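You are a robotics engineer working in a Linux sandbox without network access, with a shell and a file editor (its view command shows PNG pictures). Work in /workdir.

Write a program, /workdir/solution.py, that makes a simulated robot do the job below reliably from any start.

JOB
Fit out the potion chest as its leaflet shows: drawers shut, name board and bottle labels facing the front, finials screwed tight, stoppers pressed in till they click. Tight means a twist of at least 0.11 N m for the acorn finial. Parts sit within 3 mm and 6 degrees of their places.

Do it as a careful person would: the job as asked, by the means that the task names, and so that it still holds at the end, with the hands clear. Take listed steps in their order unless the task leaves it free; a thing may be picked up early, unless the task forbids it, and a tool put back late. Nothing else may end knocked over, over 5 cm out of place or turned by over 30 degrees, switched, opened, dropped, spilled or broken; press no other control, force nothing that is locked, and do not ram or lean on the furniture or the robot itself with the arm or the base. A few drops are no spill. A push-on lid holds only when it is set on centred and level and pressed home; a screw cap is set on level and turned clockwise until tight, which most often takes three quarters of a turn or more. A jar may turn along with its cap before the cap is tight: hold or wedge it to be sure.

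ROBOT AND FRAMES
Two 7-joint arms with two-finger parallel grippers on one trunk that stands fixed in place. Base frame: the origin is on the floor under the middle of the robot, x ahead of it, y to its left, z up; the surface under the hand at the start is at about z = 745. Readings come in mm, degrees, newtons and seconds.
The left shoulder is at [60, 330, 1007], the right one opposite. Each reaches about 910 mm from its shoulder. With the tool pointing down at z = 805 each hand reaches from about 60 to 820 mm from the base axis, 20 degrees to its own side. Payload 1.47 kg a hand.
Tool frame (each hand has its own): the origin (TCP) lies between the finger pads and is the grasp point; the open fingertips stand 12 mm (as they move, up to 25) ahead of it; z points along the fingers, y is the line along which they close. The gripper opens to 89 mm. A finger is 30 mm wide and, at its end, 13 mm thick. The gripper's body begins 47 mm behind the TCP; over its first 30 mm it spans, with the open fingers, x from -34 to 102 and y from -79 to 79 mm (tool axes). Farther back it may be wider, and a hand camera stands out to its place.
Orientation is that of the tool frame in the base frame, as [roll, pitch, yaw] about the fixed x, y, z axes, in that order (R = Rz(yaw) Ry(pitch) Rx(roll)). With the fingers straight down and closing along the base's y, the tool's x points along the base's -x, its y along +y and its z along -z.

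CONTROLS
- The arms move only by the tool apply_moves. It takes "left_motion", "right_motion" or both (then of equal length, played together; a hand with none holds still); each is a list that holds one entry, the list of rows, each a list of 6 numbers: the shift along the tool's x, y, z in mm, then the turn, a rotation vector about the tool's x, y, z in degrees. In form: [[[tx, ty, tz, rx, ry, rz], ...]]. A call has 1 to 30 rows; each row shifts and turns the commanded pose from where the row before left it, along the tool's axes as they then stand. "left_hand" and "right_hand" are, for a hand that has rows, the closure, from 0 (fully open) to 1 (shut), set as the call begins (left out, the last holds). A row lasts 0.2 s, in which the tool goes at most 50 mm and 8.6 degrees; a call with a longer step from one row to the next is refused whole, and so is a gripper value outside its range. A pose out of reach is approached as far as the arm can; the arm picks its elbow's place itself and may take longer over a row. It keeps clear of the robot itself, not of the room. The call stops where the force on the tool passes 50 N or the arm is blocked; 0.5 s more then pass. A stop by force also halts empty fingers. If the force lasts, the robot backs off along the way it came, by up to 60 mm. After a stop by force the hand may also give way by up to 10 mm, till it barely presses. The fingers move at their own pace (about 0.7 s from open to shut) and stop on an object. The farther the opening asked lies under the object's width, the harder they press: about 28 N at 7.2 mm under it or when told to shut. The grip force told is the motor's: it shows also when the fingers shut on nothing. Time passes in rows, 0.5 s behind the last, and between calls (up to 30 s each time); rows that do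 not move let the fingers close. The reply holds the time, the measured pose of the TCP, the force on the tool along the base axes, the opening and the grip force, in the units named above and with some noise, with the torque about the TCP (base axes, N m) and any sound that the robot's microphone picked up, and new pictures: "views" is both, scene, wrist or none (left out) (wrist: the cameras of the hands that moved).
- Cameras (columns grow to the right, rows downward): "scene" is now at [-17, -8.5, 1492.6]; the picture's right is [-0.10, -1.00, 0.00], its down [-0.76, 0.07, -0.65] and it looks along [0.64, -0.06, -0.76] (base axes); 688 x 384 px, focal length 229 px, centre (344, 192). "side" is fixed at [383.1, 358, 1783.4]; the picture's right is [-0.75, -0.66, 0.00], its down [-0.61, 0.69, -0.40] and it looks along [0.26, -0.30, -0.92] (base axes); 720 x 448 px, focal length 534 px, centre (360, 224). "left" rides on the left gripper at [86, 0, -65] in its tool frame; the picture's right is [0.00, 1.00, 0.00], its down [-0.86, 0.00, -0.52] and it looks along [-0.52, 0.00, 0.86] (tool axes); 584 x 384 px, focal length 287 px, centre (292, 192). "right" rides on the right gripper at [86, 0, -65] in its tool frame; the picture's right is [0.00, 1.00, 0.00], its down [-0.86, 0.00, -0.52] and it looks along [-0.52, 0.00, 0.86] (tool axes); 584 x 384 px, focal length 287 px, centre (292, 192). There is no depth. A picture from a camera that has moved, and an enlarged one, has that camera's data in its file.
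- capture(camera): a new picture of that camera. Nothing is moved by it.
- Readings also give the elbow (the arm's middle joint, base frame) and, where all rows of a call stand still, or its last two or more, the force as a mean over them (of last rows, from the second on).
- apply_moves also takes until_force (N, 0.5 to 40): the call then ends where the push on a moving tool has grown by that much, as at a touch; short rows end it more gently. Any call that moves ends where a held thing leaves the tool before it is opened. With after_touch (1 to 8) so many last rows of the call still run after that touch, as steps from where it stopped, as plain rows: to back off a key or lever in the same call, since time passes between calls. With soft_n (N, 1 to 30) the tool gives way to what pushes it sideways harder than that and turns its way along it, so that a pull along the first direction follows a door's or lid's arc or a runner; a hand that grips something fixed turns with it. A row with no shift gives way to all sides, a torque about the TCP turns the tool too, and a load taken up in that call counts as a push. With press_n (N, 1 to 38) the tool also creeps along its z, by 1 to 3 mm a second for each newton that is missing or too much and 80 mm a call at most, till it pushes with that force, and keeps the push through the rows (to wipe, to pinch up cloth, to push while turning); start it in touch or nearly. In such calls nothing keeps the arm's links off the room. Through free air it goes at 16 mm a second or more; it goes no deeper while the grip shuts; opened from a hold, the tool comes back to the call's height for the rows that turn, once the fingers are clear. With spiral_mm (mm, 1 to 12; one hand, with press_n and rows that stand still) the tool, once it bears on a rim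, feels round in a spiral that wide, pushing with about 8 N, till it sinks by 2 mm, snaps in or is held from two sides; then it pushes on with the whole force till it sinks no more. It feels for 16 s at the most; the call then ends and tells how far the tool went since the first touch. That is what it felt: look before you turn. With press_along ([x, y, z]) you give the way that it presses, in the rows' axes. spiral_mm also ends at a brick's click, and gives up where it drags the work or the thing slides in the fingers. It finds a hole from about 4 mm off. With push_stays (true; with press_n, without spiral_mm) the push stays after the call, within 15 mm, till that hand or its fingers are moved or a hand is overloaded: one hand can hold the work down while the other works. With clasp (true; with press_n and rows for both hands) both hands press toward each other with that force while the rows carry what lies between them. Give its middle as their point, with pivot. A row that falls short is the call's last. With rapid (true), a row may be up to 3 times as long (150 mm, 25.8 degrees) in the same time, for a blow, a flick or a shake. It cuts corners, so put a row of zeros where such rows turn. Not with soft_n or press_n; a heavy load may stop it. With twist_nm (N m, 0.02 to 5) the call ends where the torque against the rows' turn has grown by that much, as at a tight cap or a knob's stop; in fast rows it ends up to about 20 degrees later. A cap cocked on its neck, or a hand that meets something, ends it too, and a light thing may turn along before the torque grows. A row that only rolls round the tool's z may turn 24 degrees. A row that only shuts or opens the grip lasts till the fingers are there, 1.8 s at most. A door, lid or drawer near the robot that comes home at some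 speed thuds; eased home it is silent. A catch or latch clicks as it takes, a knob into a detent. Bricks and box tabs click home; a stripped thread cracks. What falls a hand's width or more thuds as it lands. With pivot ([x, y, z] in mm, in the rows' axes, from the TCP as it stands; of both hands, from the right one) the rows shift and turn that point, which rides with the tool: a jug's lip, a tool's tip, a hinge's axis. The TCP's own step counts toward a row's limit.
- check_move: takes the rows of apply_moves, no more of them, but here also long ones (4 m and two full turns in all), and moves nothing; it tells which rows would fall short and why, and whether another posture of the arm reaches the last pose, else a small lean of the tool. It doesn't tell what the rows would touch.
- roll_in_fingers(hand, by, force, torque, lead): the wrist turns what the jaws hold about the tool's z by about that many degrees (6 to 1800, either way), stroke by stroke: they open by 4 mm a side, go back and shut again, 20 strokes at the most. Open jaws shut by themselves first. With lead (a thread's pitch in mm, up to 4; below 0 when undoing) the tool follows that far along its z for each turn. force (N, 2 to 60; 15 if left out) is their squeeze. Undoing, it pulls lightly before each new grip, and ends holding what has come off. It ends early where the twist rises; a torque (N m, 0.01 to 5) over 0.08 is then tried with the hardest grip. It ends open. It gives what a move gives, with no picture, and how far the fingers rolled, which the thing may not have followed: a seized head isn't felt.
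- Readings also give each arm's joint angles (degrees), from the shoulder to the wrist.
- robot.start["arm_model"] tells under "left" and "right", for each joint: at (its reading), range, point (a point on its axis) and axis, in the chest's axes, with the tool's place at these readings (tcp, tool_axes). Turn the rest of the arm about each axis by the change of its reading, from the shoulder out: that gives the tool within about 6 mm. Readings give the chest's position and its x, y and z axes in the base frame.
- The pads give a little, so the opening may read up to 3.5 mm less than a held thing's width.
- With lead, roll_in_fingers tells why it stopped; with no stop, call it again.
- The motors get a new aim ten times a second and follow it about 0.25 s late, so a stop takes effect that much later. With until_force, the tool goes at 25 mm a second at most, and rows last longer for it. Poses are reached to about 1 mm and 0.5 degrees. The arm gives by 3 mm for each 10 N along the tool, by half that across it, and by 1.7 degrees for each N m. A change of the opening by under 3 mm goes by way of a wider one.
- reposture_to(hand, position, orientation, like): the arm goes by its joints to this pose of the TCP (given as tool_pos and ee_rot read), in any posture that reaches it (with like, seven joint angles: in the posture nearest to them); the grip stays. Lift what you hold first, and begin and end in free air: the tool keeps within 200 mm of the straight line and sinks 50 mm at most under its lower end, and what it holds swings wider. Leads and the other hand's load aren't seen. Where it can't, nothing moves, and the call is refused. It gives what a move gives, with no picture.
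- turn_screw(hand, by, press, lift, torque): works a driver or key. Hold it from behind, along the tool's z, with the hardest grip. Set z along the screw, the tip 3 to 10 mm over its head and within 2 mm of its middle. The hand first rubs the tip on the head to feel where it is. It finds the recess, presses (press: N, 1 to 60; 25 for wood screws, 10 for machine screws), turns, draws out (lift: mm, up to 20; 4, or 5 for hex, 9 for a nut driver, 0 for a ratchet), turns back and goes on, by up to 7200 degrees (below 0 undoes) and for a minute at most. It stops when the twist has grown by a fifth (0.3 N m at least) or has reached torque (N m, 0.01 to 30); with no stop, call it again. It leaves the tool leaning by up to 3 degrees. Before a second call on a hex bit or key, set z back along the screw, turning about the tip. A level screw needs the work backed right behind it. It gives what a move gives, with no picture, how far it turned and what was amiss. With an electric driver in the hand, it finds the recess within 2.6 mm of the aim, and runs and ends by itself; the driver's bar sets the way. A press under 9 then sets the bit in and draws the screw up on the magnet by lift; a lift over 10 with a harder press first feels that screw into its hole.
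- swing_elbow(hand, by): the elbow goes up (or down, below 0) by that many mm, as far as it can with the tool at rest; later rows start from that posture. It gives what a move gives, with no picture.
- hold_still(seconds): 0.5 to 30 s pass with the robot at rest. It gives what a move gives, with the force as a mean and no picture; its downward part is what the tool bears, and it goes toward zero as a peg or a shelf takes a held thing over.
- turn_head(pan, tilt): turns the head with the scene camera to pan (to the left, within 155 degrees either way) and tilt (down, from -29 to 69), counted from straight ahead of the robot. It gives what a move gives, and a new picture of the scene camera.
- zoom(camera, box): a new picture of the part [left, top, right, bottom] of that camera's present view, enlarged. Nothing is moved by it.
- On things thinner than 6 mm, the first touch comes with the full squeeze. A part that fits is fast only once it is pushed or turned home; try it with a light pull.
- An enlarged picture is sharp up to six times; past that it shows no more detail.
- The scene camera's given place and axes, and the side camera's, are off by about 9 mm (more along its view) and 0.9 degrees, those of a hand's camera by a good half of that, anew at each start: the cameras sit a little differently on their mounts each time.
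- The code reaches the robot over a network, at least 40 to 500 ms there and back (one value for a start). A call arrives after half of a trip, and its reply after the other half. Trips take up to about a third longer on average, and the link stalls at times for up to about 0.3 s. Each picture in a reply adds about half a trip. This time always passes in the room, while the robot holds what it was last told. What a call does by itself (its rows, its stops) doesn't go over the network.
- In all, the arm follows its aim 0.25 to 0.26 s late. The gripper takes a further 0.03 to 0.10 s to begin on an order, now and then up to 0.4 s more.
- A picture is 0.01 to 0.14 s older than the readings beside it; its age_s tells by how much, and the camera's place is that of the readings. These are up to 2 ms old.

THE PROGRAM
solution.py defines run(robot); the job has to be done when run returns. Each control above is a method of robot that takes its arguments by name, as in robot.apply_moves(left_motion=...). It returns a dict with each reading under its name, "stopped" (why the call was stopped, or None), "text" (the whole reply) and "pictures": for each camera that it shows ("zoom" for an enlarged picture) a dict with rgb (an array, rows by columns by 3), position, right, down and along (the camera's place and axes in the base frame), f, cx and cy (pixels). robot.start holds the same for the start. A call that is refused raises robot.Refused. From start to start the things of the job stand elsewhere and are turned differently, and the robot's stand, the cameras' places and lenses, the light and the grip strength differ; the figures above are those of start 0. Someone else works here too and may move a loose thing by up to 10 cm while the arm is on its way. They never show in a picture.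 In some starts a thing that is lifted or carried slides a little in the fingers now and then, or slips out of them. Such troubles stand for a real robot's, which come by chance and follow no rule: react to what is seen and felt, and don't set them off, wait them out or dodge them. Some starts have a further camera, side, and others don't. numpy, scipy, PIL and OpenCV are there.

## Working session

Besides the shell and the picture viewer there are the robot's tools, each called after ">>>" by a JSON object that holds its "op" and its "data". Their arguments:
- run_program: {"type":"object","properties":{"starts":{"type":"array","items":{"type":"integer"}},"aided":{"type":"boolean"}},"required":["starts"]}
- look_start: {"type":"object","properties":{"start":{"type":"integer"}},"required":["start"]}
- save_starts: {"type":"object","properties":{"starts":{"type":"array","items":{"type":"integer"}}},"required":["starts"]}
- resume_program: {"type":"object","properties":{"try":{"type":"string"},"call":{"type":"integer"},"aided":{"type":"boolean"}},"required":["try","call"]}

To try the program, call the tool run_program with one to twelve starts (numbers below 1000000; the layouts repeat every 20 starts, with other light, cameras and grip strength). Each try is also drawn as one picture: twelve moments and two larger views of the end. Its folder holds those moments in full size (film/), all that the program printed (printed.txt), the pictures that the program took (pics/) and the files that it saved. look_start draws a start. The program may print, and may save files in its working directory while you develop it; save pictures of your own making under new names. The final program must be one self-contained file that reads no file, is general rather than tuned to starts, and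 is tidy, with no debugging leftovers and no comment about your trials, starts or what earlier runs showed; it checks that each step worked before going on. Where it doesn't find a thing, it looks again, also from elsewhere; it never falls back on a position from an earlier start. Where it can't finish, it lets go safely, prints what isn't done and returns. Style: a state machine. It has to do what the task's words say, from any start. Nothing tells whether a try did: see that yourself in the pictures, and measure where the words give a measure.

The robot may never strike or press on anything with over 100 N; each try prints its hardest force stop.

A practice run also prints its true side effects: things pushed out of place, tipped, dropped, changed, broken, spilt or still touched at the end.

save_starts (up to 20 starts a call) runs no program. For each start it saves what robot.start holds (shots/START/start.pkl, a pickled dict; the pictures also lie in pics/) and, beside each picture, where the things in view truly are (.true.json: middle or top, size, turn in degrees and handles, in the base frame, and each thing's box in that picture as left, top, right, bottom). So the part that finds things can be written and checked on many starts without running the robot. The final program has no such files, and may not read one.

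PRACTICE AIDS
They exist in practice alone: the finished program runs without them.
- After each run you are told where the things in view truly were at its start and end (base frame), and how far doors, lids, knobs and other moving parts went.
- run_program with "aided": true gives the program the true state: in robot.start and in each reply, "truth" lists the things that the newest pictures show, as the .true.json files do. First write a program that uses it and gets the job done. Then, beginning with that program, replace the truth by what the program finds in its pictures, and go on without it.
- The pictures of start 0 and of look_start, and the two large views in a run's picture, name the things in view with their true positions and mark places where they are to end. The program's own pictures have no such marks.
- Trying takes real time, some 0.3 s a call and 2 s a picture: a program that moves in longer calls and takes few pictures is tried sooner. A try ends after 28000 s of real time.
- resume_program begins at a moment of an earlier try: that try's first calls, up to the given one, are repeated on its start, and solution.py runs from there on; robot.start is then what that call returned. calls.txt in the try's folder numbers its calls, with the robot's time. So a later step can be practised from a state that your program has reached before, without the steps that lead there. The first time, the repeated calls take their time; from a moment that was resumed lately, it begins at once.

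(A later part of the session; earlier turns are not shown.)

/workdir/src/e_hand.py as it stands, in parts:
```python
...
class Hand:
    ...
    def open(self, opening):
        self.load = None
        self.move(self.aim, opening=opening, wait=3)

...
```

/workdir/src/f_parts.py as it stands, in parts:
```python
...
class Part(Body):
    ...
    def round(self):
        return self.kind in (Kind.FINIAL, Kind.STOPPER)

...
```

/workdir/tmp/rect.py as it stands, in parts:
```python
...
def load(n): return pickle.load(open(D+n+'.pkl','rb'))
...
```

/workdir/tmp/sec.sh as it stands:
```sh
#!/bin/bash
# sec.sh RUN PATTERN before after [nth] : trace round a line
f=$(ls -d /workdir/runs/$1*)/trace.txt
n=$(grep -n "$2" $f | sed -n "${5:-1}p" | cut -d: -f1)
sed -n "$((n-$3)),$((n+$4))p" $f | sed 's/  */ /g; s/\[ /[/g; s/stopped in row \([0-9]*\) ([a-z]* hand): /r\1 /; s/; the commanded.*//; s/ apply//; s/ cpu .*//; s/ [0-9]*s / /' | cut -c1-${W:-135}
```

```bash
cd /workdir/tmp; W=190 ./sec.sh 033_start109 "does not tighten" 42 3 1; echo; echo ======; grep -E -B3 -A3 "== SCREW" ../runs/032_start8[0-3]*/trace.txt | cut -c1-200 | head -24
```

```text
== GRASP call 210 left finial right
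211 r [502.5 -41.5 872.3] F [0.8 -0.5 0. ] w 48.6 J7 -63.8 
212 r [501.2 -41.1 793.3] F [0.7 0.7 0.2] w 48.6 J7 -63.1 3.0 
213 capture right [('acorn finial', [503.0, -42.0, 770.0], -163.0, 0)] 
 fit left finial 1.57 [-0.14 0.42 -0. ] [0. 0. 1.26] @ [502.58 -41.97 770.5 ] -171.2
214 r [502.5 -41.4 794.5] F [0.2 -0.7 -0.4] w 48.6 J7 -63.7 
215 r [502.4 -41.5 795.7] F [0.1 -0.5 0.2] w 48.6 J7 -64.1 
216 r [502.3 -41.7 795.4] F [0.7 0. 3.1] w 23.6 J7 -64.1 
== LIFT call 216 left finial right
217 r [503.1 -42.1 873.7] F [0.1 0.2 -0.2] w 23.6 J7 -64.6 12 
218 capture right [('acorn finial', [503.0, -42.0, 849.0], -163.0, 0)] 
 fit left finial 1.42 [0.22 -0.55 -0. ] [0.06 0. -0. ] @ [503.04 -41.77 848.6 ] -171.2
 fit left finial 1.40 [0.27 0.16 -0.88] [0.53 0.05 -0.12] @ [503.09 -42.48 847.72] -171.4
 hold [0.55 -0.23 0. ] [-0. -0.06 0. ] true-est [-0.22 -0.07 -0.4 ] 0 0
== ALIGN call 218 left finial right
219 repos r [503. -41.8 954.2] F [0. 0.5 0.4] w 23.6 J7 -64.8 
220 repos r [604.6 -97. 1020.8] F [0. 0.4 -0.5] w 23.6 J7 -8.5 
221 capture right [('acorn finial', [605.0, -97.0, 996.0], 130.0, 0)] 
 fit chest 1.23 [0.24 0.79 -0.17] [-0.16 -0.17 0.24] @ [570.29 -195.81 854.34] -88.3
 fit chest 0.98 [-0.3 -2.08 -0.7 ] [0.1 -0.35 -1.36] @ [567.41 -195.34 853.81] -89.9
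 fit left finial 1.26 [0.03 -0.03 -0. ] [-0.01 0. -0. ] @ [604.72 -96.65 996. ] 121.6
 fit left finial 1.28 [0.03 0.99 -1.29] [-1.15 0.07 -0.09] @ [603.85 -97.18 994.71] 121.5
 hold [0.03 -0.03 0. ] [-0. 0.01 0. ] true-est [0.06 0.45 0. ] 0 0
222 r [605.6 -97.2 1020.8] F [-0.8 -0.5 0.3] w 23.6 J7 -8.6 
223 r [604.6 -96.3 999.9] F [-0.2 0.7 0.9] w 23.6 J7 -8.5 3.0 
224 capture right [('acorn finial', [605.0, -96.0, 976.0], 130.0, 0)] 
 fit chest 1.17 [-0.18 0.08 0.05] [-0.19 -0.21 -0.02] @ [570.1 -195.94 854.55] -88.3
 fit chest 1.18 [-0.18 0.08 0.05] [-0.2 -0.21 -0.02] @ [570.09 -195.94 854.55] -88.3
 fit left finial 1.23 [-0.04 -0.09 -0. ] [-0.05 0. -0. ] @ [605.01 -96.13 975.4 ] 121.6
 fit left finial 1.26 [-0.04 0.26 -0.45] [-1.97 0.07 0. ] @ [604.72 -96.32 974.95] 121.6
 hold [0.09 0.04 0. ] [-0. 0.05 0. ] true-est [0.06 -0.12 -0.6 ] 0 0
== INSERT call 224 left finial right
225 r [606.2 -96.6 999.6] F [-0.1 -0.4 -0.5] w 23.6 J7 -8.3 
226 r [604.5 -97.3 998.8] F [-0.3 -0.3 0.3] w 23.6 J7 -8.4 
227 r [605.4 -96.9 999.2] F [-0.5 0.3 -0.4] w 23.6 J7 -9.0 
228 r [604.8 -97.1 991.5] F [-0.4 0.7 -0.7] w 23.6 J7 -8.9 4.0 ['r7 TOUCH
== SCREW call 228 left finial right
229 roll_ r [604.9 -96.6 990.2] F [-1.1 0. -0.1] w 35.0 J7 -5.6 ['fingers rolled: 720.0', 'strokes: 6']
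230 roll_ r [604.9 -96.2 988.8] F [-0.1 -0.1 0.4] w 35.0 J7 -5.1 ['fingers rolled: 720.0', 'strokes: 6']
231 roll_ r [605.3 -96. 993. ] F [-0.3 0.5 -0.4] w 34.5 J7 -4.4 ['fingers rolled: 720.0', 'strokes: 6']
232 roll_ r [605.7 -96.2 1001.5] F [-0.4 1. 0.9] w 0.0 J7 -4.5 ['fingers rolled: 0.0', 'strokes: 0', 'stopped: the grip shut on nothing']
233 r [605.5 -97. 1051. ] F [0.7 -0.1 -0.1] w 0.0 J7 -4.9 
 TROUBLE the left finial does not tighten
== RECOVER call 233 left finial right
234 r [605.6 -97.1 1051.2] F [-0.3 0.8 -0.6] w 12.2 J7 -4.9 
== CHOOSE call 234 left finial right

======
../runs/032_start81/trace.txt-214 495s apply r [ 553.6 -180.5  988.5] F [-0.1  0.  -0.3] w 25.7 J7 -41.5  
../runs/032_start81/trace.txt-215 496s apply r [ 553.5 -180.9  988.8] F [-0.5 -0.2 -1.2] w 25.7 J7 -41.8  
../runs/032_start81/trace.txt-216 498s apply r [ 553.8 -180.7  981. ] F [0.1 1.3 0.6] w 25.7 J7 -41.8 4.0 ['stopped in row 7 (right hand): TOUCH; the commanded pose now lies on t']
../runs/032_start81/trace.txt:== SCREW call 216 left finial right cpu 85
../runs/032_start81/trace.txt-217 539s roll_ r [ 554.3 -180.8  978.4] F [-0.3  0.6  0. ] w 38.8 J7 138.0  ['fingers rolled: 720.0', 'strokes: 5']
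../runs/032_start81/trace.txt-218 588s roll_ r [ 553.9 -180.3  976.1] F [-0.2  0.1 -1.6] w 38.6 J7 138.9  ['fingers rolled: 720.0', 'strokes: 5']
../runs/032_start81/trace.txt-219 644s roll_ r [ 554.  -179.4  974.7] F [ 0.3 -0.2  0.4] w 38.6 J7 80.3  ['fingers rolled: 687.0', 'strokes: 6', 'stopped: the twist at the wrist rose to the torque ask
--
../runs/032_start81/trace.txt-246 690s apply r [ 553.9 -374.3  985.9] F [-0.4  0.8 -0.8] w 26.0 J7 54.3  
../runs/032_start81/trace.txt-247 691s apply r [ 553.1 -375.3  985.8] F [ 0.2 -0.1 -0.7] w 26.0 J7 54.7  
../runs/032_start81/trace.txt-248 693s apply r [ 553.5 -375.3  980.7] F [ 0.3 -0.3  0.1] w 26.0 J7 54.7 4.0 ['stopped in row 7 (right hand): TOUCH; the commanded pose now lies on t']
../runs/032_start81/trace.txt:== SCREW call 248 right finial right cpu 88
../runs/032_start81/trace.txt-249 742s roll_ r [ 553.6 -376.4  979.8] F [-0.6  0.5 -0.1] w 39.3 J7 53.6  ['fingers rolled: 720.0', 'strokes: 6']
../runs/032_start81/trace.txt-250 791s roll_ r [ 553.2 -376.2  978.1] F [-0.3  0.   0.1] w 39.3 J7 53.8  ['fingers rolled: 720.0', 'strokes: 6']
../runs/032_start81/trace.txt-251 841s roll_ r [ 553.2 -376.1  975.8] F [-1.1 -0.1 -0.2] w 39.3 J7 53.5  ['fingers rolled: 720.0', 'strokes: 6']
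--
../runs/032_start82/trace.txt-247 580s apply r [ 540.8 -107.4  987.2] F [-1.2 -0.4 -1.4] w 25.2 J7 -33.8  
../runs/032_start82/trace.txt-248 581s apply r [ 541.2 -107.2  987.5] F [0.3 0.3 0.1] w 25.2 J7 -33.5  
../runs/032_start82/trace.txt-249 583s apply r [ 541.3 -107.4  980.8] F [-0.3  0.1  0. ] w 23.9 J7 -33.6 4.0 ['stopped in row 6 (right hand): TOUCH; the commanded pose now lies on t']
../runs/032_start82/trace.txt:== SCREW call 249 left finial right cpu 102
../runs/032_start82/trace.txt-250 624s roll_ r [ 541.3 -107.   979. ] F [-0.3 -0.4 -0.4] w 37.1 J7 145.7  ['fingers rolled: 720.0', 'strokes: 5']
../runs/032_start82/trace.txt-251 672s roll_ r [ 541.2 -106.6  977.4] F [ 0.  -0.5  0.4] w 37.1 J7 146.3  ['fingers rolled: 720.0', 'strokes: 5']
../runs/032_start82/trace.txt-252 728s roll_ r [ 542.4 -106.2  975.8] F [-0.7 -0.4 -0.2] w 37.1 J7 91.7  ['fingers rolled: 688.0', 'strokes: 6', 'stopped: the twist at the wrist rose to the torque ask
--
```

```bash
cd /workdir/tmp; W=170 ./sec.sh 033_start119 "slipped out" 24 50 1
```

```text
== CHOOSE call 424 purple bottle's stopper left
== APPROACH call 424 teal bottle's stopper left
425 repos l [523.3 260.2 1067.2] F [-0.8 0.4 0.7] w 88.9 J7 -128.9 
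426 repos l [330.2 489.5 1097.3] F [0.4 0.7 -0.4] w 88.9 J7 -130.1 
427 r [330.3 -489.8 1097.2] F [-0.7 0.4 0.2] w 32.7 J7 -130.6 
428 repos r [388.3 -292. 983.3] F [-0.2 -0.5 -0.2] w 32.7 J7 -58.7 
429 repos r [281.2 -118.5 875. ] F [0.1 0.4 0.4] w 32.7 J7 11.8 
430 capture right 
 fit teal bottle's stopper 1.57 [0.07 -0.54 0. ] [-0. -0. -0.66] @ [281.8 -118.09 769.9 ] 120.0
== GRASP call 430 teal bottle's stopper right
431 r [282.2 -117.6 875. ] F [-0.3 -0.6 0. ] w 32.7 J7 11.7 
432 r [281.9 -118.6 795.6] F [-0.5 -0.3 0.7] w 32.7 J7 11.6 3.0 
433 capture right [('cork stopper', [282.0, -118.0, 770.0], 91.0, 0)] 
 fit teal bottle's stopper 1.01 [0.2 0.08 0. ] [-0. 0. -0.35] @ [281.63 -117.96 769.9 ] 120.3
434 r [281.9 -117.6 795.9] F [0.1 0. -0.7] w 32.7 J7 13.1 
435 r [281.6 -118.1 796. ] F [0.8 -0.2 -0.1] w 20.9 J7 13.0 
== LIFT call 435 teal bottle's stopper right
436 r [280.7 -117.3 875.8] F [-0.5 0. -0.2] w 20.9 J7 13.4 12 
437 capture right [('cork stopper', [281.0, -117.0, 850.0], 91.0, 0)] 
 fit teal bottle's stopper 1.02 [0.08 0.11 -0. ] [-0.03 -0. 0. ] @ [280.56 -117.17 849.7 ] 120.3
 fit teal bottle's stopper 1.06 [0.09 -0.64 0.98] [-0.33 -0. 0.09] @ [281.2 -116.78 850.68] 120.4
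 hold [-0.11 -0.08 -0. ] [0. 0.03 -0. ] true-est [0.47 0.08 -0.3 ] 0 0
== ALIGN call 437 teal bottle's stopper right
438 repos r [349. -123.4 905.5] F [0.5 -0.8 0.5] w 0.0 J7 -40.2 ['stopped (right hand): the held thing left the tool
 TROUBLE the teal bottle's stopper slipped out of the fingers
== RECOVER call 438 teal bottle's stopper right
439 r [347.4 -123. 904.7] F [0.4 1. 0.6] w 12.1 J7 -40.1 
== CHOOSE call 439 teal bottle's stopper right
== SEARCH call 439 teal bottle's stopper right
440 r [347.4 -122.9 904.7] F [-0.1 0.5 0.1] w 88.6 J7 -40.1 
441 repos r [233.5 -114.4 1046.3] F [-0.1 -0.4 -0.2] w 88.6 J7 -110.7 
442 capture right 
 fit teal bottle's stopper 1.15 [0.22 1.35 -0. ] [0. -0. -3.39] @ [355.25 -97.74 767.4 ] -3.4
== CHOOSE call 442 teal bottle's stopper right
== APPROACH call 442 teal bottle's stopper right
443 r [233.5 -114.4 1046.1] F [-0.6 0.4 -1.6] w 44.8 J7 -110.6 
444 repos r [355.5 -98.4 872.4] F [-0.2 0.5 0.3] w 44.8 J7 11.0 
445 capture right 
 fit teal bottle's stopper 0.57 [-0.87 -1.62 -0. ] [-0. -0. -0.34] @ [357.09 -97.79 767.4 ] 116.3
 fit teal bottle's stopper 0.69 [0.29 0.68 -0. ] [-0. -0. 5.63] @ [361.39 -95.99 767.4 ] 5.6
 fit teal bottle's stopper 1.44 [-0.08 0. 0.63] [-0. -1.33 -0. ] @ [361.94 -97.62 764.55] 91.3
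== CHOOSE call 445 teal bottle's stopper right
== APPROACH call 445 teal bottle's stopper right
446 r [355.4 -98.3 872.5] F [-0.6 0.1 0.1] w 28.8 J7 10.9 
447 repos r [353.6 -97.7 860.5] F [-0.1 -1. -0.2] w 28.8 J7 48.1 
448 capture right 
 fit teal bottle's stopper 1.41 [0.25 0. 0.03] [-0. 0.09 -0. ] @ [361.91 -97.37 764.55] 91.2
== GRASP call 448 teal bottle's stopper right
449 r [353.7 -97.6 860.6] F [-0.7 0.2 -0.1] w 28.8 J7 47.9 
450 r [354.2 -97.6 782.8] F [0.2 0.4 0. ] w 28.8 J7 56.0 3.0 
451 capture right [('cork stopper', [362.0, -98.0, 765.0], 91.0, 90)] 
 fit teal bottle's stopper 0.97 [-0.19 -0. 0.1 ] [0. -0.3 0. ] @ [361.81 -97.56 764.55] 91.5
452 r [354.1 -97.6 782.9] F [0.5 -0.4 0.7] w 20.4 J7 56.0 
== LIFT call 452 teal bottle's stopper right
453 r [353.2 -97.3 861.2] F [0.4 0.3 0.3] w 20.4 J7 47.6 12 
454 capture right [('cork stopper', [361.0, -97.0, 843.0], 91.0, 90)] 
 fit teal bottle's stopper 0.93 [0.28 -0. -0.03] [0. 0.01 -0. ] @ [360.93 -96.87 842.96] 91.5
 fit teal bottle's stopper 0.80 [0.2 1.53 1.01] [8.11 0.01 0.09] @ [359.89 -96.99 841.42] 91.5
 hold [0.03 -0.28 -0. ] [-0. -0. 0.01] true-est [0.08 0.13 -0.03] 90 90
== ALIGN call 454 teal bottle's stopper right
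455 repos r [353.1 -97.2 941.2] F [0. -0.2 -0.3] w 20.4 J7 44.3 
456 repos r [469.6 -193.7 940.8] F [-0.5 -0.3 0.3] w 20.4 J7 -11.2 
457 repos r [469.9 -193.7 933.8] F [0.4 0.1 0.6] w 20.4 J7 -10.4 
458 capture right [('cork stopper', [488.0, -191.0, 926.0], -63.0, 0)] 
 fit chest 0.94 [0.43 -0.74 -0.37] [-0.17 -0.17 -0. ] @ [501.54 -216.31 854.23] -90.7
 fit chest 0.92 [0.5 -0.73 -0.32] [-0.17 -0.17 0.04] @ [501.55 -216.39 854.29] -90.6
 fit teal bottle's stopper 0.68 [-0.01 0.01 0.04] [-0. 0.01 -0. ] @ [488.22 -190.98 926.57] -80.8
 fit teal bottle's stopper 0.49 [-0.05 1.98 1.37] [9.67 -0.26 0.16] @ [490.16 -190.63 927.91] -80.7
 hold [-0.04 0.01 0. ] [-0. 0. 0.01] true-est [0.6 0.02 -0.12] 0 0
 fit teal bottle 1.19 [-0.01 1.68 0.54] [-0.42 -0.01 -1.42] @ [489.13 -191.16 853.24] -92.1
 fit teal bottle 1.18 [-0.17 0.64 0.66] [-0.76 -0.18 -2.05] @ [488.24 -191.37 853.31] -92.7
459 r [471.4 -194. 935. ] F [0. -0.5 -0.4] w 20.4 J7 -10.4 
460 r [470.9 -194.1 913.3] F [-0.1 0.9 -1. ] w 20.4 J7 -8.3 3.0 
461 capture right [('teal potion ', [488.0, -191.0, 853.0], -91.0, 0), ('cork stopper', [489.0, -191.0, 906.0], -63.0, 0), ('cork stopper', [489.0, -141.0, 892.0], 20.0, 
 fit chest 0.70 [-0.46 0.26 -0.4 ] [-0.27 -0.14 0.1 ] @ [501.5 -216.15 854.2 ] -90.6
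```

```bash
cd /workdir/tmp; W=170 ./sec.sh 033_start111 "does not sit in the fingers" 38 16 1
```

```text
78 r [445.4 -170.8 807.3] F [-0.1 0.3 0.3] w 56.0 J7 40.3 4.0 
79 r [447.6 -170.6 807. ] F [0.6 0.5 1.3] w 56.0 J7 40.3 4.0 
80 r [447.7 -170.9 806. ] F [0.5 -1.1 0.4] w 66.1 J7 39.3 
81 r [447.2 -170.5 884.2] F [0.6 -0.3 -0.9] w 66.1 J7 31.6 
== SHUT call 81 pink drawer right
82 r [447.5 -170.2 884.3] F [0.2 0.3 0.5] w 0.2 J7 31.6 
83 repos r [389. -171.3 879.5] F [-0.3 -0.2 0.1] w 0.2 J7 37.4 
84 r [389.4 -171. 802.2] F [0.1 -0.7 0.1] w 0.2 J7 47.9 3.0 
85 r [433.9 -172.5 801.9] F [-0.8 -0.7 -0.3] w 0.2 J7 43.6 4.0 
86 r [438.2 -171.4 801.5] F [0.1 -0.1 0.2] w 0.2 J7 43.6 4.0 ['r9 TOUCH
87 r [427.7 -170.7 801.9] F [0.4 0.1 -0.2] w 0.2 J7 44.6 
88 r [426.4 -170.4 879.8] F [0.3 -0.4 0.2] w 0.2 J7 33.7 
== CHECK call 88 pink drawer right
89 r [426.5 -170.4 879.9] F [-1. 0.6 -0.3] w 89.1 J7 33.7 
90 repos r [471.9 -170.7 881.1] F [-0.4 0.4 0.2] w 89.1 J7 -146.5 
91 capture right 
 fit chest 1.46 [-0.34 -0.32 0.91] [0.31 -0.04 -0.21] @ [517.98 -236.59 855.31] -89.9
 fit chest 1.46 [-0.34 -0.32 0.91] [0.31 -0.04 -0.21] @ [517.98 -236.59 855.31] -89.9
 fit pink drawer 1.40 [-0.13 -0.25 -0.42] [-0.05 0.02 0.21] @ [508.84 -170.27 790.09] -89.7
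 fit pink drawer 1.40 [-0.14 -0.25 -0.41] [-0.05 0.02 0.21] @ [508.84 -170.27 790.1 ] -89.7
== CHOOSE call 91 pink drawer right
== APPROACH call 91 cream drawer right
92 r [472.2 -170.6 881.6] F [0.4 0.2 -0.1] w 79.8 J7 -146.6 
93 repos r [291.2 -38.3 867.9] F [-0.2 -0.3 0.2] w 79.8 J7 71.7 
94 capture right 
 fit cream drawer 1.16 [0.16 0.09 0. ] [-0. -0. -0.03] @ [315.41 -38.52 772.9 ] -89.5
== GRASP call 94 cream drawer right
95 r [291.3 -38.5 867.8] F [0.9 0.3 -0.3] w 79.8 J7 71.6 
96 r [290. -38.9 789.1] F [0.3 0.4 0.3] w 79.8 J7 85.9 3.0 
97 capture right [('cream chest ', [316.0, -38.0, 773.0], -90.0, 0)] 
 fit cream drawer 1.19 [-0.09 -0.17 0.01] [0. 0. -0.02] @ [315.24 -38.44 772.91] -89.6
98 r [291.1 -39.1 790.2] F [0.4 0.3 0.1] w 79.8 J7 85.5 
99 r [290.7 -39.2 789.2] F [-0.8 0.5 0.2] w 55.8 J7 85.6 
== LIFT call 99 cream drawer right
100 r [291.3 -37.5 868.3] F [0.2 0.9 -0.4] w 56.5 J7 71.2 12 
101 capture right [('cream chest ', [300.0, -37.0, 814.0], -90.0, 55)] 
 fit cream drawer -0.12 [-0.08 -0.97 -0.26] [-0.05 -0.01 0.02] @ [314.87 -36.67 851.65] -89.5
 fit cream drawer 0.16 [-1.62 -0.35 -11.53] [-2.54 0.08 -0.41] @ [315.48 -35.12 840.37] -90.0
 TROUBLE the cream drawer does not sit in the fingers as it did
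== RECOVER call 101 cream drawer right
== CHOOSE call 101 cream drawer right
== ALIGN call 101 cream drawer right
102 repos r [386.6 -238.1 890.9] F [0.1 0.4 -0.5] w 56.5 J7 23.8 
103 capture right [('cream chest ', [396.0, -237.0, 837.0], -91.0, 55)] 
 fit chest 1.07 [0.2 0.67 0.76] [-0.13 -0.02 0.04] @ [519.2 -236.85 855.16] -89.8
 fit chest 0.85 [0.12 1.19 0.9 ] [0.36 0.12 0.7 ] @ [519.72 -236.77 855.3 ] -89.2
 fit cream drawer -0.07 [-0.12 -0.9 -0.24] [-0.01 -0. 0. ] @ [410.5 -236.74 874.45] -89.8
 fit cream drawer -0.10 [-1.15 -2.56 -2.12] [-10.07 0.04 -0.01] @ [408.85 -235.73 872.57] -89.8
 TROUBLE the cream drawer does not sit in the fingers as it did
== RECOVER call 103 cream drawer right
104 r [387.4 -238.3 950.7] F [0.4 -0.3 -0.3] w 56.5 J7 22.1 12 
== CHOOSE call 104 cream drawer right
== SET_DOWN call 104 cream drawer right
105 repos r [382.1 -216.8 867. ] F [0.5 -0.6 0.3] w 56.5 J7 101.0 
106 capture right [('cream chest ', [387.0, -224.0, 813.0], -150.0, 55)] 
```

```bash
cd /workdir/tmp; cat holds.py; python - <<'E'
import pickle,glob,numpy as np
for d in sorted(glob.glob('/workdir/runs/03[123]_*/')):
    try: st,L=pickle.load(open(d+'log.pkl','rb'))
    except Exception as e: print(d,e);continue
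    T=[];F=[]
    for n,k,r in L:
        if isinstance(r,str): continue
        for s in('left','right'):
            if 54<r.get(s+'_grip_width',0)<57.5 and r[s+'_finger_force']>5:
                F.append(r[s+'_finger_force'])
                for t in r.get('truth',[]) if k.get('views') else []:
                    if 'drawer' in t['name'] and np.linalg.norm(np.array(t['centre'])-r[s+'_tool_pos'])<65 and t['centre'][2]>792: T.append(t.get('tilt',0))
    print(d[14:-1],round(np.median(F),1),T[:12])
E
```

```text
import re,sys,glob,numpy as np
for f in sorted(glob.glob(f'/workdir/runs/{sys.argv[1]}*/trace.txt')):
    st='';N=0
    for l in open(f):
        if l.startswith('=='): st=' '.join(l.split()[1:-3]).replace('call ','')
        if l.startswith('      hold'):
            v=[np.array(x.split(),float) for x in re.findall(r'\[(.*?)\]',l)];N+=1
            tl=l.split(']')[-1].split()
            big=np.abs(v[0]).max()>1.6 or abs(v[1][1])>1.5 or (len(v)>2 and (np.abs(v[2]).max()>2.4 or abs(int(tl[0])-int(tl[1]))>2))
            if big and ('name' not in st or len(sys.argv)>2): print(f.split('/')[-2][9:],st,v[0].round(1),round(v[1][1],1),'T',v[2].round(1) if len(v)>2 else '',*tl)
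031_start60 27.9 [0, 0, 0, 0, 0, 0]
031_start61 27.8 [0, 0, 0, 0, 0, 0]
031_start62 nan []
031_start64 27.8 [0, 0, 0, 0, 0, 0]
031_start65 27.8 [0, 1, 0, 0, 0, 0]
031_start69 nan []
031_start70 27.9 [0, 0, 5, 0, 0, 0]
031_start73 nan []
031_start75 20.9 [0, 0, 0, 0, 0, 0, 0, 0, 0]
031_start76 27.8 [0, 0, 0, 0, 0, 9]
031_start77 27.7 [0, 0, 0, 1, 0, 0]
031_start79 28.0 [0, 0]
032_start81 25.9 [0, 0, 0, 0, 0, 0]
032_start82 27.8 [0, 0, 0, 0, 0, 1]
032_start83 27.7 [0, 0, 0, 0, 0, 0]
032_start86 27.9 [0, 0, 0, 0, 0, 1]
032_start87 nan []
032_start89 21.8 [0, 0, 0, 0, 0, 0]
032_start90 27.7 [0, 0, 0, 0, 0, 0]
032_start92 27.6 [0, 0, 0, 0, 0, 0]
032_start93 27.8 [0, 0, 0, 0, 0, 0]
032_start94 19.8 [0, 1, 0, 0, 0, 0]
032_start98 27.7 [0, 0, 0, 0, 0, 0]
032_start99 23.9 [0, 1, 0, 0, 0, 0]
033_start100 27.6 [0, 0, 0, 0, 0, 0]
033_start102 27.8 [0, 0, 0, 0, 0, 0]
033_start106 27.8 [0, 0, 0, 0, 0, 0]
033_start107 27.7 [0, 0, 0, 0, 0, 0]
033_start109 27.7 [0, 0, 0, 1, 0, 0]
033_start110 27.8 [0, 0, 0, 0, 0, 0]
033_start111 27.6 [0, 0, 55, 55, 55, 55, 55, 55, 55, 55, 55, 55]
033_start112 27.8 [0, 0, 0, 0, 0, 0]
033_start114 26.9 [0, 0, 0, 1, 0, 1, 0]
033_start115 27.8 [0, 0, 0, 0, 0, 0, 0, 8]
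033_start118 27.7 [0, 0, 0, 0, 0, 0]
033_start119 22.8 [0, 0, 0, 0, 0, 0]
numpy/_core/fromnumeric.py:3860: RuntimeWarning: Mean of empty slice.
  return _methods._mean(a, axis=axis, dtype=dtype,
numpy/_core/_methods.py:144: RuntimeWarning: invalid value encountered in scalar divide
  ret = ret.dtype.type(ret / rcount)
```

```bash
cd /workdir/tmp; W=150 ./sec.sh 033_start119 "slipped out" 0 112 1 | tail -n 56
```

```text
== INSERT call 461 teal bottle's stopper right
462 r [470.1 -193.8 911.3] F [0. -0.3 0.8] w 20.4 J7 -8.1 
463 r [470.4 -193.2 900.2] F [0.4 -0.1 2.1] w 20.4 J7 -7.1 4.0 ['heard: snap', 'r10 TOUCH
464 r [470.4 -193.2 900.3] F [-0.2 -0.5 0.1] w 30.6 J7 -7.1 
465 r [470.1 -194.1 977. ] F [0.6 -0.5 0.4] w 30.6 J7 -14.8 
== CHOOSE call 465 teal bottle's stopper right
== APPROACH call 465 teal bottle's stopper right
466 r [470.2 -194. 977.4] F [-0.1 0.7 0.4] w 36.5 J7 -14.8 
467 repos r [469.9 -194.1 997.4] F [-0.3 0.3 0.4] w 36.5 J7 -17.1 
468 repos r [488.7 -190.9 997.8] F [1.5 1. 0.6] w 36.5 J7 8.7 
469 capture right 
 fit chest 0.92 [-1.17 1.36 -0.62] [-0.39 -0.01 0.12] @ [502.44 -215.25 853.98] -90.4
 fit chest 0.51 [-1.46 -1.21 0.11] [-0.96 -0.16 -0.91] @ [499.87 -214.92 854.72] -91.5
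== GRASP call 469 teal bottle's stopper right
470 r [488.9 -189.5 997.8] F [-0.7 -0.1 0.4] w 36.5 J7 8.8 
471 r [489.8 -189.7 918.4] F [0.4 -0.6 0.4] w 36.5 J7 8.6 3.0 
472 capture right [('potions name', [541.0, -217.0, 931.0], -91.0, 0), ('cork stopper', [488.0, -190.0, 892.0], -63.0, 0), ('cork stopper', [489.0, -1
 fit teal bottle's stopper 0.00 [0. -0. 0.] [0. 0. 0.] @ [489.48 -189.62 892.32] 99.3
 TROUBLE the teal bottle's stopper is not between the fingers
== RECOVER call 472 teal bottle's stopper right
473 r [490. -189.3 918.9] F [-0.1 0.4 0.7] w 48.5 J7 8.6 
474 r [489.7 -190.1 979. ] F [0.4 -0.1 0.5] w 48.5 J7 8.7 12 
== CHOOSE call 474 teal bottle's stopper right
== SEARCH call 474 teal bottle's stopper right
475 r [489.6 -190.1 979. ] F [-0.2 -0.4 0.1] w 88.5 J7 8.7 
476 repos r [373.3 -185.8 1059.4] F [0.8 0.3 0.2] w 88.5 J7 -145.9 
477 capture right 
 fit teal bottle's stopper 1.06 [0.22 -0.37 0. ] [-0. 0. -0.6] @ [642.55 -194.05 758.4 ] -0.6
 fit teal bottle's stopper 0.84 [-1.61 -0. 3.19] [-0. 23.58 -0. ] @ [643.39 -187.64 755.55] -113.6
478 r [373.4 -185.8 1059.3] F [1. -0.7 -1.1] w 88.5 J7 -145.8 
479 repos r [299.9 -58.4 945.7] F [0.3 0.3 -0.3] w 88.5 J7 -112.6 
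480 capture right 
 fit teal bottle's stopper 0.48 [2.13 -0. -3.63] [-0. 9.26 0. ] @ [284.12 -111.35 764.55] 80.7
481 repos r [406.6 -284.4 1019.9] F [0. 0.5 0.2] w 88.5 J7 -120.6 
482 repos r [329.6 -490.5 1097.2] F [-0.2 0.1 -0.3] w 88.5 J7 -130.2 
483 l [330.2 489.8 1097.1] F [0.2 0.1 -0.2] w 88.9 J7 -130.1 
484 repos l [392.8 293.5 1020.4] F [0. 0.1 0.1] w 88.9 J7 -120.4 
485 repos l [297. 88.6 946.9] F [-0.4 -0.8 0.3] w 88.9 J7 -110.9 
486 capture left 
487 repos l [393.2 295.8 1020.3] F [-0.2 0.1 0. ] w 88.9 J7 -120.4 
488 repos l [329.5 490. 1097.2] F [0.1 1.1 0.7] w 88.9 J7 -130.6 
489 r [330.1 -490.1 1096.8] F [0.7 -0.1 -0.3] w 88.5 J7 -130.2 
490 repos r [349.9 -350. 1024.8] F [-0.3 -0.1 0. ] w 88.5 J7 -134.3 
491 repos r [304.1 -224.2 945.6] F [0.7 -1. 0.8] w 88.5 J7 -140.6 
492 capture right 
 fit teal bottle's stopper 0.41 [-1.23 0. -3.38] [0. -1.64 -0. ] @ [284.48 -122.77 764.55] 106.6
 fit teal bottle's stopper 0.37 [1.17 -0. -3.16] [-0. 5.28 0. ] @ [287.43 -222.44 764.55] 84.7
493 repos r [350.8 -350.8 1025.6] F [0.7 0.7 0.3] w 88.5 J7 -134.0 
494 repos r [329.9 -490.2 1097.4] F [0.6 -0.6 -0.9] w 88.5 J7 -130.7 
495 l [329.5 489.7 1097. ] F [0.5 -0.2 0.4] w 88.9 J7 -130.6 
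496 repos l [433.6 335.4 1020.6] F [-0.2 0.1 -1. ] w 88.9 J7 -137.2 
497 repos l [406.3 118.7 946.6] F [0.9 -1.4 -0.4] w 88.9 J7 -144.2 
498 capture left 
499 repos l [433.1 335.9 1021.3] F [0.4 -0.8 -0.3] w 88.9 J7 -136.9 
500 repos l [330. 490.4 1097.2] F [0.5 -0.5 -0.6] w 88.9 J7 -130.8 
501 r [330.2 -489.9 1097. ] F [-1.5 -0.5 1.2] w 88.5 J7 -130.7 
```

```bash
cd /workdir/tmp; W=150 ./sec.sh 033_start110 "chest is not where" 22 14 1; echo ...; W=150 ./sec.sh 033_start110 "chest is not where" 12 12 2;  echo ...; W=150 ./sec.sh 033_start110 "board is not where" 10 12 1
```

```text
== APPROACH call 154 chest left
155 repos l [628. -158.4 901.5] F [0.8 -0.5 0.3] w 88.8 J7 -139.4 
156 repos l [622.2 286.8 1073.3] F [-0.8 0. -0.4] w 88.8 J7 -135.4 
157 repos l [330.6 490.2 1097.4] F [-0.1 -0.7 0.1] w 88.8 J7 -130.5 
158 r [329.6 -489.9 1097. ] F [-0.1 0.8 0.4] w 44.7 J7 -130.3 
159 repos r [708.4 -188.9 988.4] F [0.1 0.6 -0.8] w 44.7 J7 16.5 
160 capture right 
 fit chest 1.16 [0.28 0.52 0. ] [-0. 0. -0.12] @ [676.68 -92.89 854.72] -90.9
== GRASP call 160 chest right
161 r [709.4 -189.3 987.5] F [0.6 0.9 0.6] w 44.7 J7 16.4 
162 r [707.8 -188.2 909.8] F [-0.1 0.1 0.5] w 44.7 J7 17.6 3.0 
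163 capture right 
 fit chest 1.24 [-0.19 -0.03 -0. ] [-0. 0. 0.01] @ [676.65 -92.7 854.72] -90.9
164 r [708.8 -189.3 909.8] F [0. 0. -0.1] w 44.7 J7 18.1 
165 r [708.9 -188.9 910.1] F [0.6 0.9 0.4] w 20.4 J7 18.0 
== DRAG call 165 chest right
166 r [646.9 -197. 922.6] F [1.5 2.1 -1.2] w 20.4 J7 20.4 15 ['r14 TOUCH
167 r [646.9 -197. 922.6] F [-0.2 0.1 0.6] w 30.9 J7 20.4 
168 r [647.9 -196.8 1001.7] F [0.6 -0.6 -0.2] w 30.9 J7 18.9 
169 capture right 
 fit chest -0.09 [-0.67 -0.67 -0.62] [0.03 -0.45 -1.03] @ [620.22 -98.53 854.1 ] -92.7
 fit chest -0.02 [2.38 -0.15 1.08] [-0.04 0.17 -1.24] @ [620.65 -101.6 855.8 ] -92.9
 TROUBLE the chest is not where it was
== RECOVER call 169 chest right
170 r [647.9 -196.8 1001.1] F [0.3 0. -0.4] w 42.8 J7 18.9 
171 r [646.5 -197. 1060.2] F [0.5 -0.4 0.1] w 42.8 J7 18.1 12 
== CHOOSE call 171 chest right
== SEARCH call 171 chest right
172 r [646.5 -197. 1060. ] F [0.2 -0.3 0.3] w 88.8 J7 18.1 
173 repos r [487. -105.1 1038.8] F [-0.9 -1. -0.1] w 88.8 J7 -148.2 
174 capture right 
 fit chest 1.35 [3.52 6.65 -0. ] [0. -0. 4.12] @ [643.98 -101.47 854.72] -91.9
== CHOOSE call 174 chest right
== APPROACH call 174 chest right
175 r [487.2 -104.9 1038.9] F [0.3 0.6 0. ] w 45.3 J7 -148.2 
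176 repos r [675.1 -197.8 987.9] F [0.4 0.3 0.5] w 45.3 J7 17.7 
177 capture right 
...
180 capture right 
 fit chest 1.32 [0.37 -0.36 0. ] [-0. 0. 0.1] @ [644.38 -101.26 854.72] -91.9
181 r [674.2 -197.6 909.4] F [0.5 -0.6 -0.2] w 45.3 J7 18.8 
182 r [675.2 -197.6 909.4] F [-0.6 0.4 0.1] w 45.3 J7 18.4 
183 r [675.2 -197.9 909.5] F [0.2 -0.8 -0.2] w 20.9 J7 18.4 
== DRAG call 183 chest right
184 r [624.3 -199.7 921.7] F [2.5 1. -1.7] w 20.9 J7 20.7 15 ['r12 TOUCH
185 r [624.2 -200. 921.9] F [-0.3 0. -0.1] w 30.9 J7 20.7 
186 r [625. -200.1 1000.3] F [-0.9 -0.3 0.7] w 30.9 J7 19.2 
187 capture right 
 fit chest -0.03 [1.31 -0.1 0.65] [0.07 0.07 -1.13] @ [598.15 -104.04 855.37] -93.0
 fit chest 0.01 [1.5 -0.04 0.79] [0.05 0.15 -1.13] @ [598.2 -104.23 855.51] -93.0
 TROUBLE the chest is not where it was
== RECOVER call 187 chest right
188 r [625. -200.1 1000. ] F [0.4 0.3 -0.2] w 43.0 J7 19.2 
189 r [624.5 -202. 1060.6] F [0.2 0.2 -0.1] w 43.0 J7 18.1 12 
== CHOOSE call 189 chest right
== SEARCH call 189 chest right
190 r [624.5 -201.9 1060.8] F [-0.1 -0.2 -1.1] w 88.4 J7 18.1 
191 repos r [464.2 -109.3 1039.1] F [-0.5 0.3 0.6] w 88.4 J7 -147.1 
192 capture right 
 fit chest 1.35 [4.21 6.69 -0. ] [0. 0. 4.01] @ [621.34 -103.99 854.72] -92.0
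== CHOOSE call 192 chest right
== APPROACH call 192 chest right
193 r [464.4 -109.2 1039.1] F [-0.6 -0.1 -0.6] w 42.6 J7 -147.0 
...
 fit chest 1.31 [0.84 1.12 0.02] [-0.04 0.05 -0.82] @ [587.07 -108.77 854.73] -93.0
== CHOOSE call 206 chest right
== APPROACH call 206 name board right
207 r [617.6 -212. 987.7] F [0.6 -0.7 0. ] w 28.7 J7 91.8 
208 repos r [617.2 -211.9 998.6] F [-0.7 0.3 0.3] w 28.7 J7 92.3 
209 repos r [360.2 -246.7 998.7] F [0.7 -1.6 -0.9] w 28.7 J7 -74.3 
210 repos r [360.7 -247.6 938.3] F [-0.3 0.1 -0.4] w 28.7 J7 -74.3 
211 repos r [360.3 -247.6 878.4] F [0.1 0.6 0.3] w 28.7 J7 -74.2 
212 capture right 
 fit name board -0.20 [0.49 -0.65 -0. ] [0. -0. -0.19] @ [359.76 -217.59 774.12] -90.1
 TROUBLE the name board is not where it was
== RECOVER call 212 name board right
213 r [360.3 -247.5 878.7] F [-0.6 0.2 0.1] w 41.1 J7 -74.2 
== CHOOSE call 213 name board right
== SEARCH call 213 name board right
214 r [360.3 -247.5 878.7] F [1.1 -0.3 -0.4] w 88.9 J7 -74.2 
215 repos r [291.2 -218.3 965.3] F [0.3 -0.2 0. ] w 88.9 J7 -153.6 
216 capture right 
217 r [291.4 -218.2 965.3] F [-0.2 0.2 -0.6] w 88.9 J7 -153.5 
218 repos r [460.2 57. 946.2] F [0.4 -0.5 0.4] w 88.9 J7 -119.3 
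219 capture right 
 fit name board 1.38 [0.36 -4.9 0. ] [0. 0. 4.65] @ [714.81 197.12 783.12] -91.4
== CHOOSE call 219 name board right
```

```bash
cd /workdir/tmp; W=190 ./sec.sh 033_start109 "does not sit in its place" 28 8 1
```

```text
357 capture right [('potions name', [610.0, -194.0, 931.0], -88.0, 0), ('teal potion ', [558.0, -170.0, 892.0], -82.0, 1)] 
 fit chest 1.21 [-0.09 -0.21 0.26] [0.01 -0.09 0.26] @ [572.52 -194.93 854.77] -88.3
 fit chest 1.21 [-0.09 -0.21 0.26] [0.01 -0.09 0.26] @ [572.52 -194.93 854.77] -88.3
 fit teal bottle 1.21 [-0.13 0.51 -0. ] [-0.38 0.14 13.82] @ [558.39 -170.1 891.22] -75.0
 fit teal bottle 1.26 [-0.05 -0.13 0.84] [-0.45 0.2 8.12] @ [557.76 -170.19 892.06] -80.7
 hold [-0.48 0.2 -0. ] [-0.05 0.32 -13.82] true-est [0.4 0.05 -0.78] 1 0
358 r [556. -170.1 936.7] F [-1.4 -0.5 -1.2] w 18.9 J7 -141.5 
359 r [556.4 -170.2 915.7] F [-0.3 0.6 -1.4] w 18.9 J7 -141.6 3.0 
360 capture right [('potions name', [610.0, -194.0, 931.0], -88.0, 0), ('teal potion ', [556.0, -170.0, 871.0], -95.0, 1)] 
 fit chest 1.27 [-0.25 0.18 0.29] [-0.02 -0.12 -0.02] @ [572.73 -194.83 854.8 ] -88.4
 fit chest 1.27 [-0.25 0.18 0.29] [-0.02 -0.12 -0.02] @ [572.73 -194.83 854.8 ] -88.4
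 fit teal bottle 1.27 [-0.04 -0.02 0. ] [-0.16 0.15 0.29] @ [557.1 -170.28 870.32] -87.9
 fit teal bottle 1.26 [-0.28 -0.41 0.6 ] [-0.19 0.17 1.15] @ [556.7 -170.06 870.92] -87.0
 hold [0.03 0.03 -0. ] [-0.08 0.2 -0.29] true-est [1.13 -0.12 -0.68] 1 0
== INSERT call 360 teal bottle right
361 r [557.1 -170.4 914.7] F [0. 0.4 -0.1] w 18.9 J7 -141.2 
362 r [556.9 -170.1 915.4] F [-0.5 -0.3 -0.3] w 18.9 J7 -141.1 
363 r [556.6 -169.9 898.4] F [-0.1 0.5 0.2] w 18.7 J7 -140.8 4.0 ['r13 TOUCH
364 r [556.1 -170.8 898.3] F [0. -0.5 -0.6] w 28.3 J7 -140.9 
365 r [555.7 -170.2 977.5] F [-0.2 0.5 0. ] w 28.3 J7 -140.9 
== CHECK call 365 teal bottle right
366 r [555.9 -170.1 977.7] F [0.6 -0.2 0.4] w 89.1 J7 -140.9 
367 repos r [521.5 -169. 943.9] F [-0.1 -0.2 0.7] w 89.1 J7 -151.2 
368 capture right 
 fit chest 1.33 [0.06 -0.04 0.05] [0.16 -0.2 0.01] @ [572.65 -195.1 854.55] -88.3
 fit chest 1.33 [0.06 -0.04 0.05] [0.16 -0.19 0.01] @ [572.65 -195.1 854.56] -88.3
 fit teal bottle 1.38 [-0.01 0.22 0.2 ] [0.15 0.08 -6.45] @ [557.78 -170.51 853.14] -94.8
 fit teal bottle 1.39 [0.09 0.23 1.1 ] [0.72 0.05 -5.82] @ [557.6 -170.45 853.5 ] -94.2
 TROUBLE the teal bottle does not sit in its place
== RECOVER call 368 teal bottle right
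== CHOOSE call 368 teal bottle right
== APPROACH call 368 teal bottle right
369 r [521.6 -169.1 943.9] F [0.1 0.7 0.7] w 43.6 J7 -151.2 
370 repos r [557.8 -171. 977.6] F [0.6 0. 0.1] w 43.6 J7 -157.2 
371 capture right 
 fit chest 1.26 [-0.59 -0.25 0.35] [0.03 -0.08 0.04] @ [572.68 -194.85 854.86] -88.3
 fit chest 1.26 [-0.59 -0.25 0.35] [0.03 -0.08 0.04] @ [572.69 -194.85 854.85] -88.3
```

```bash
cd /workdir/tmp; grep -n "name board\|^== " ../runs/033_start110/trace.txt | awk -F: '$1>150' | grep -B2 "fit name\|in_sight name" | head -24 | cut -c1-150; for f in ../runs/03[23]_*/trace.txt; do grep -A8 "^== DRAG" $f | grep -E "^[0-9]+ [0-9]+s|fit chest" | awk -v n=$(echo $f | sed 's/.*start//; s/\/.*//') '/ 15 /{w=$0; sub(/.* w /,"",w); split(w,a," "); t=($0~/TOUCH/)?"TOUCH":""; got=0} /fit chest/{if(!got){s=$0; sub(/ *fit chest/,"",s); sub(/@.*/,"",s); print n, "w",a[1],t,s; got=1}}'; done | tr -s ' '
```

```text
318:== CHOOSE call 192 chest right cpu 98
319:== APPROACH call 192 chest right cpu 107
324:      in_sight name board -0.06 0.79
325:      fit name board 0.73 [-0.32 -1.22 -0.  ] [ 0.   -0.    0.32] @ [714.26 196.73 783.12] -91.2
326:      fit name board 1.17 [ 2.41 -7.67  0.  ] [-0.   -0.   -5.95] @ [ 360.41 -217.1   774.12] -89.9
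--
343:== CHOOSE call 206 chest right cpu 109
344:== APPROACH call 206 name board right cpu 114
351:      fit name board -0.20 [ 0.49 -0.65 -0.  ] [ 0.   -0.   -0.19] @ [ 359.76 -217.59  774.12] -90.1
--
355:== CHOOSE call 213 name board right cpu 115
356:== SEARCH call 213 name board right cpu 115
363:      fit name board 1.38 [ 0.36 -4.9   0.  ] [0.   0.   4.65] @ [714.81 197.12 783.12] -91.4
364:== CHOOSE call 219 name board right cpu 116
365:== APPROACH call 219 name board right cpu 121
371:      fit name board 1.52 [-0.26 -0.31 -0.  ] [-0.    0.   -0.07] @ [714.51 197.39 783.12] -91.4
372:== GRASP call 224 name board left cpu 122
376:      fit name board 1.60 [ 0.26  0.18 -0.  ] [ 0.01  0.   -0.04] @ [714.68 197.12 783.12] -91.5
380:== LIFT call 230 name board left cpu 122
383:      fit name board 1.18 [-0.    0.38  0.  ] [-0.11 -0.    0.33] @ [715.52 195.01 860.32] -91.0
385:== ALIGN call 232 name board left cpu 122
396:      fit name board 1.46 [-0.96 -0.    1.55] [ 0.01  0.04 -0.  ] @ [ 625.08 -109.83  999.07] -92.8
398:      fit name board 1.37 [-0.   -0.18 -0.  ] [ 0.07 -0.   -0.21] @ [ 624.9  -109.82  999.07] -93.0
409:      fit name board 1.46 [0.06 0.   0.14] [ 0.01 -0.24 -0.  ] @ [ 624.24 -109.57  977.21] -93.0
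82 w 18.0 1.38 [0.14 0.96 0.22] [-0.09 -0.01 -0.31] 
86 w 17.9 1.44 [-0.66 0.65 -0.24] [-0.17 -0.06 0.46] 
90 w 18.0 1.39 [0.39 0.84 0.45] [ 0.01 -0.01 -0.73] 
92 w 18.1 1.05 [-0.08 0.34 0.2 ] [-0.02 -0.19 0.04] 
98 w 18.1 1.57 [0. 0.79 0.44] [ 0.02 0.02 -0.17] 
99 w 17.8 1.12 [0.24 0.46 0.36] [-0.12 0.21 -0.36] 
100 w 21.3 1.01 [0.89 1.53 0.87] [-0.04 0.26 0.87] 
102 w 18.2 1.46 [0.11 0.52 0.14] [ 0.03 -0.03 -0.23] 
106 w 18.0 1.51 [-0.35 1.01 -0.02] [-0.07 -0.18 0.51] 
107 w 17.8 1.58 [0.41 0.67 0.27] [ 0.04 -0.01 -0.36] 
110 w 20.4 TOUCH -0.09 [-0.67 -0.67 -0.62] [ 0.03 -0.45 -1.03] 
110 w 20.9 TOUCH -0.03 [ 1.31 -0.1 0.65] [ 0.07 0.07 -1.13] 
110 w 17.8 1.31 [0.84 1.13 0.03] [-0.04 0.03 -0.82] 
112 w 17.8 1.26 [0.53 0.14 0.06] [ 0.01 0.22 -0.07] 
118 w 17.8 1.54 [0.01 1.05 0.66] [-0.05 -0.08 -0.37] 
119 w 18.1 1.20 [ 0.23 -0.24 0. ] [-0.01 0.12 -0.17] 
```

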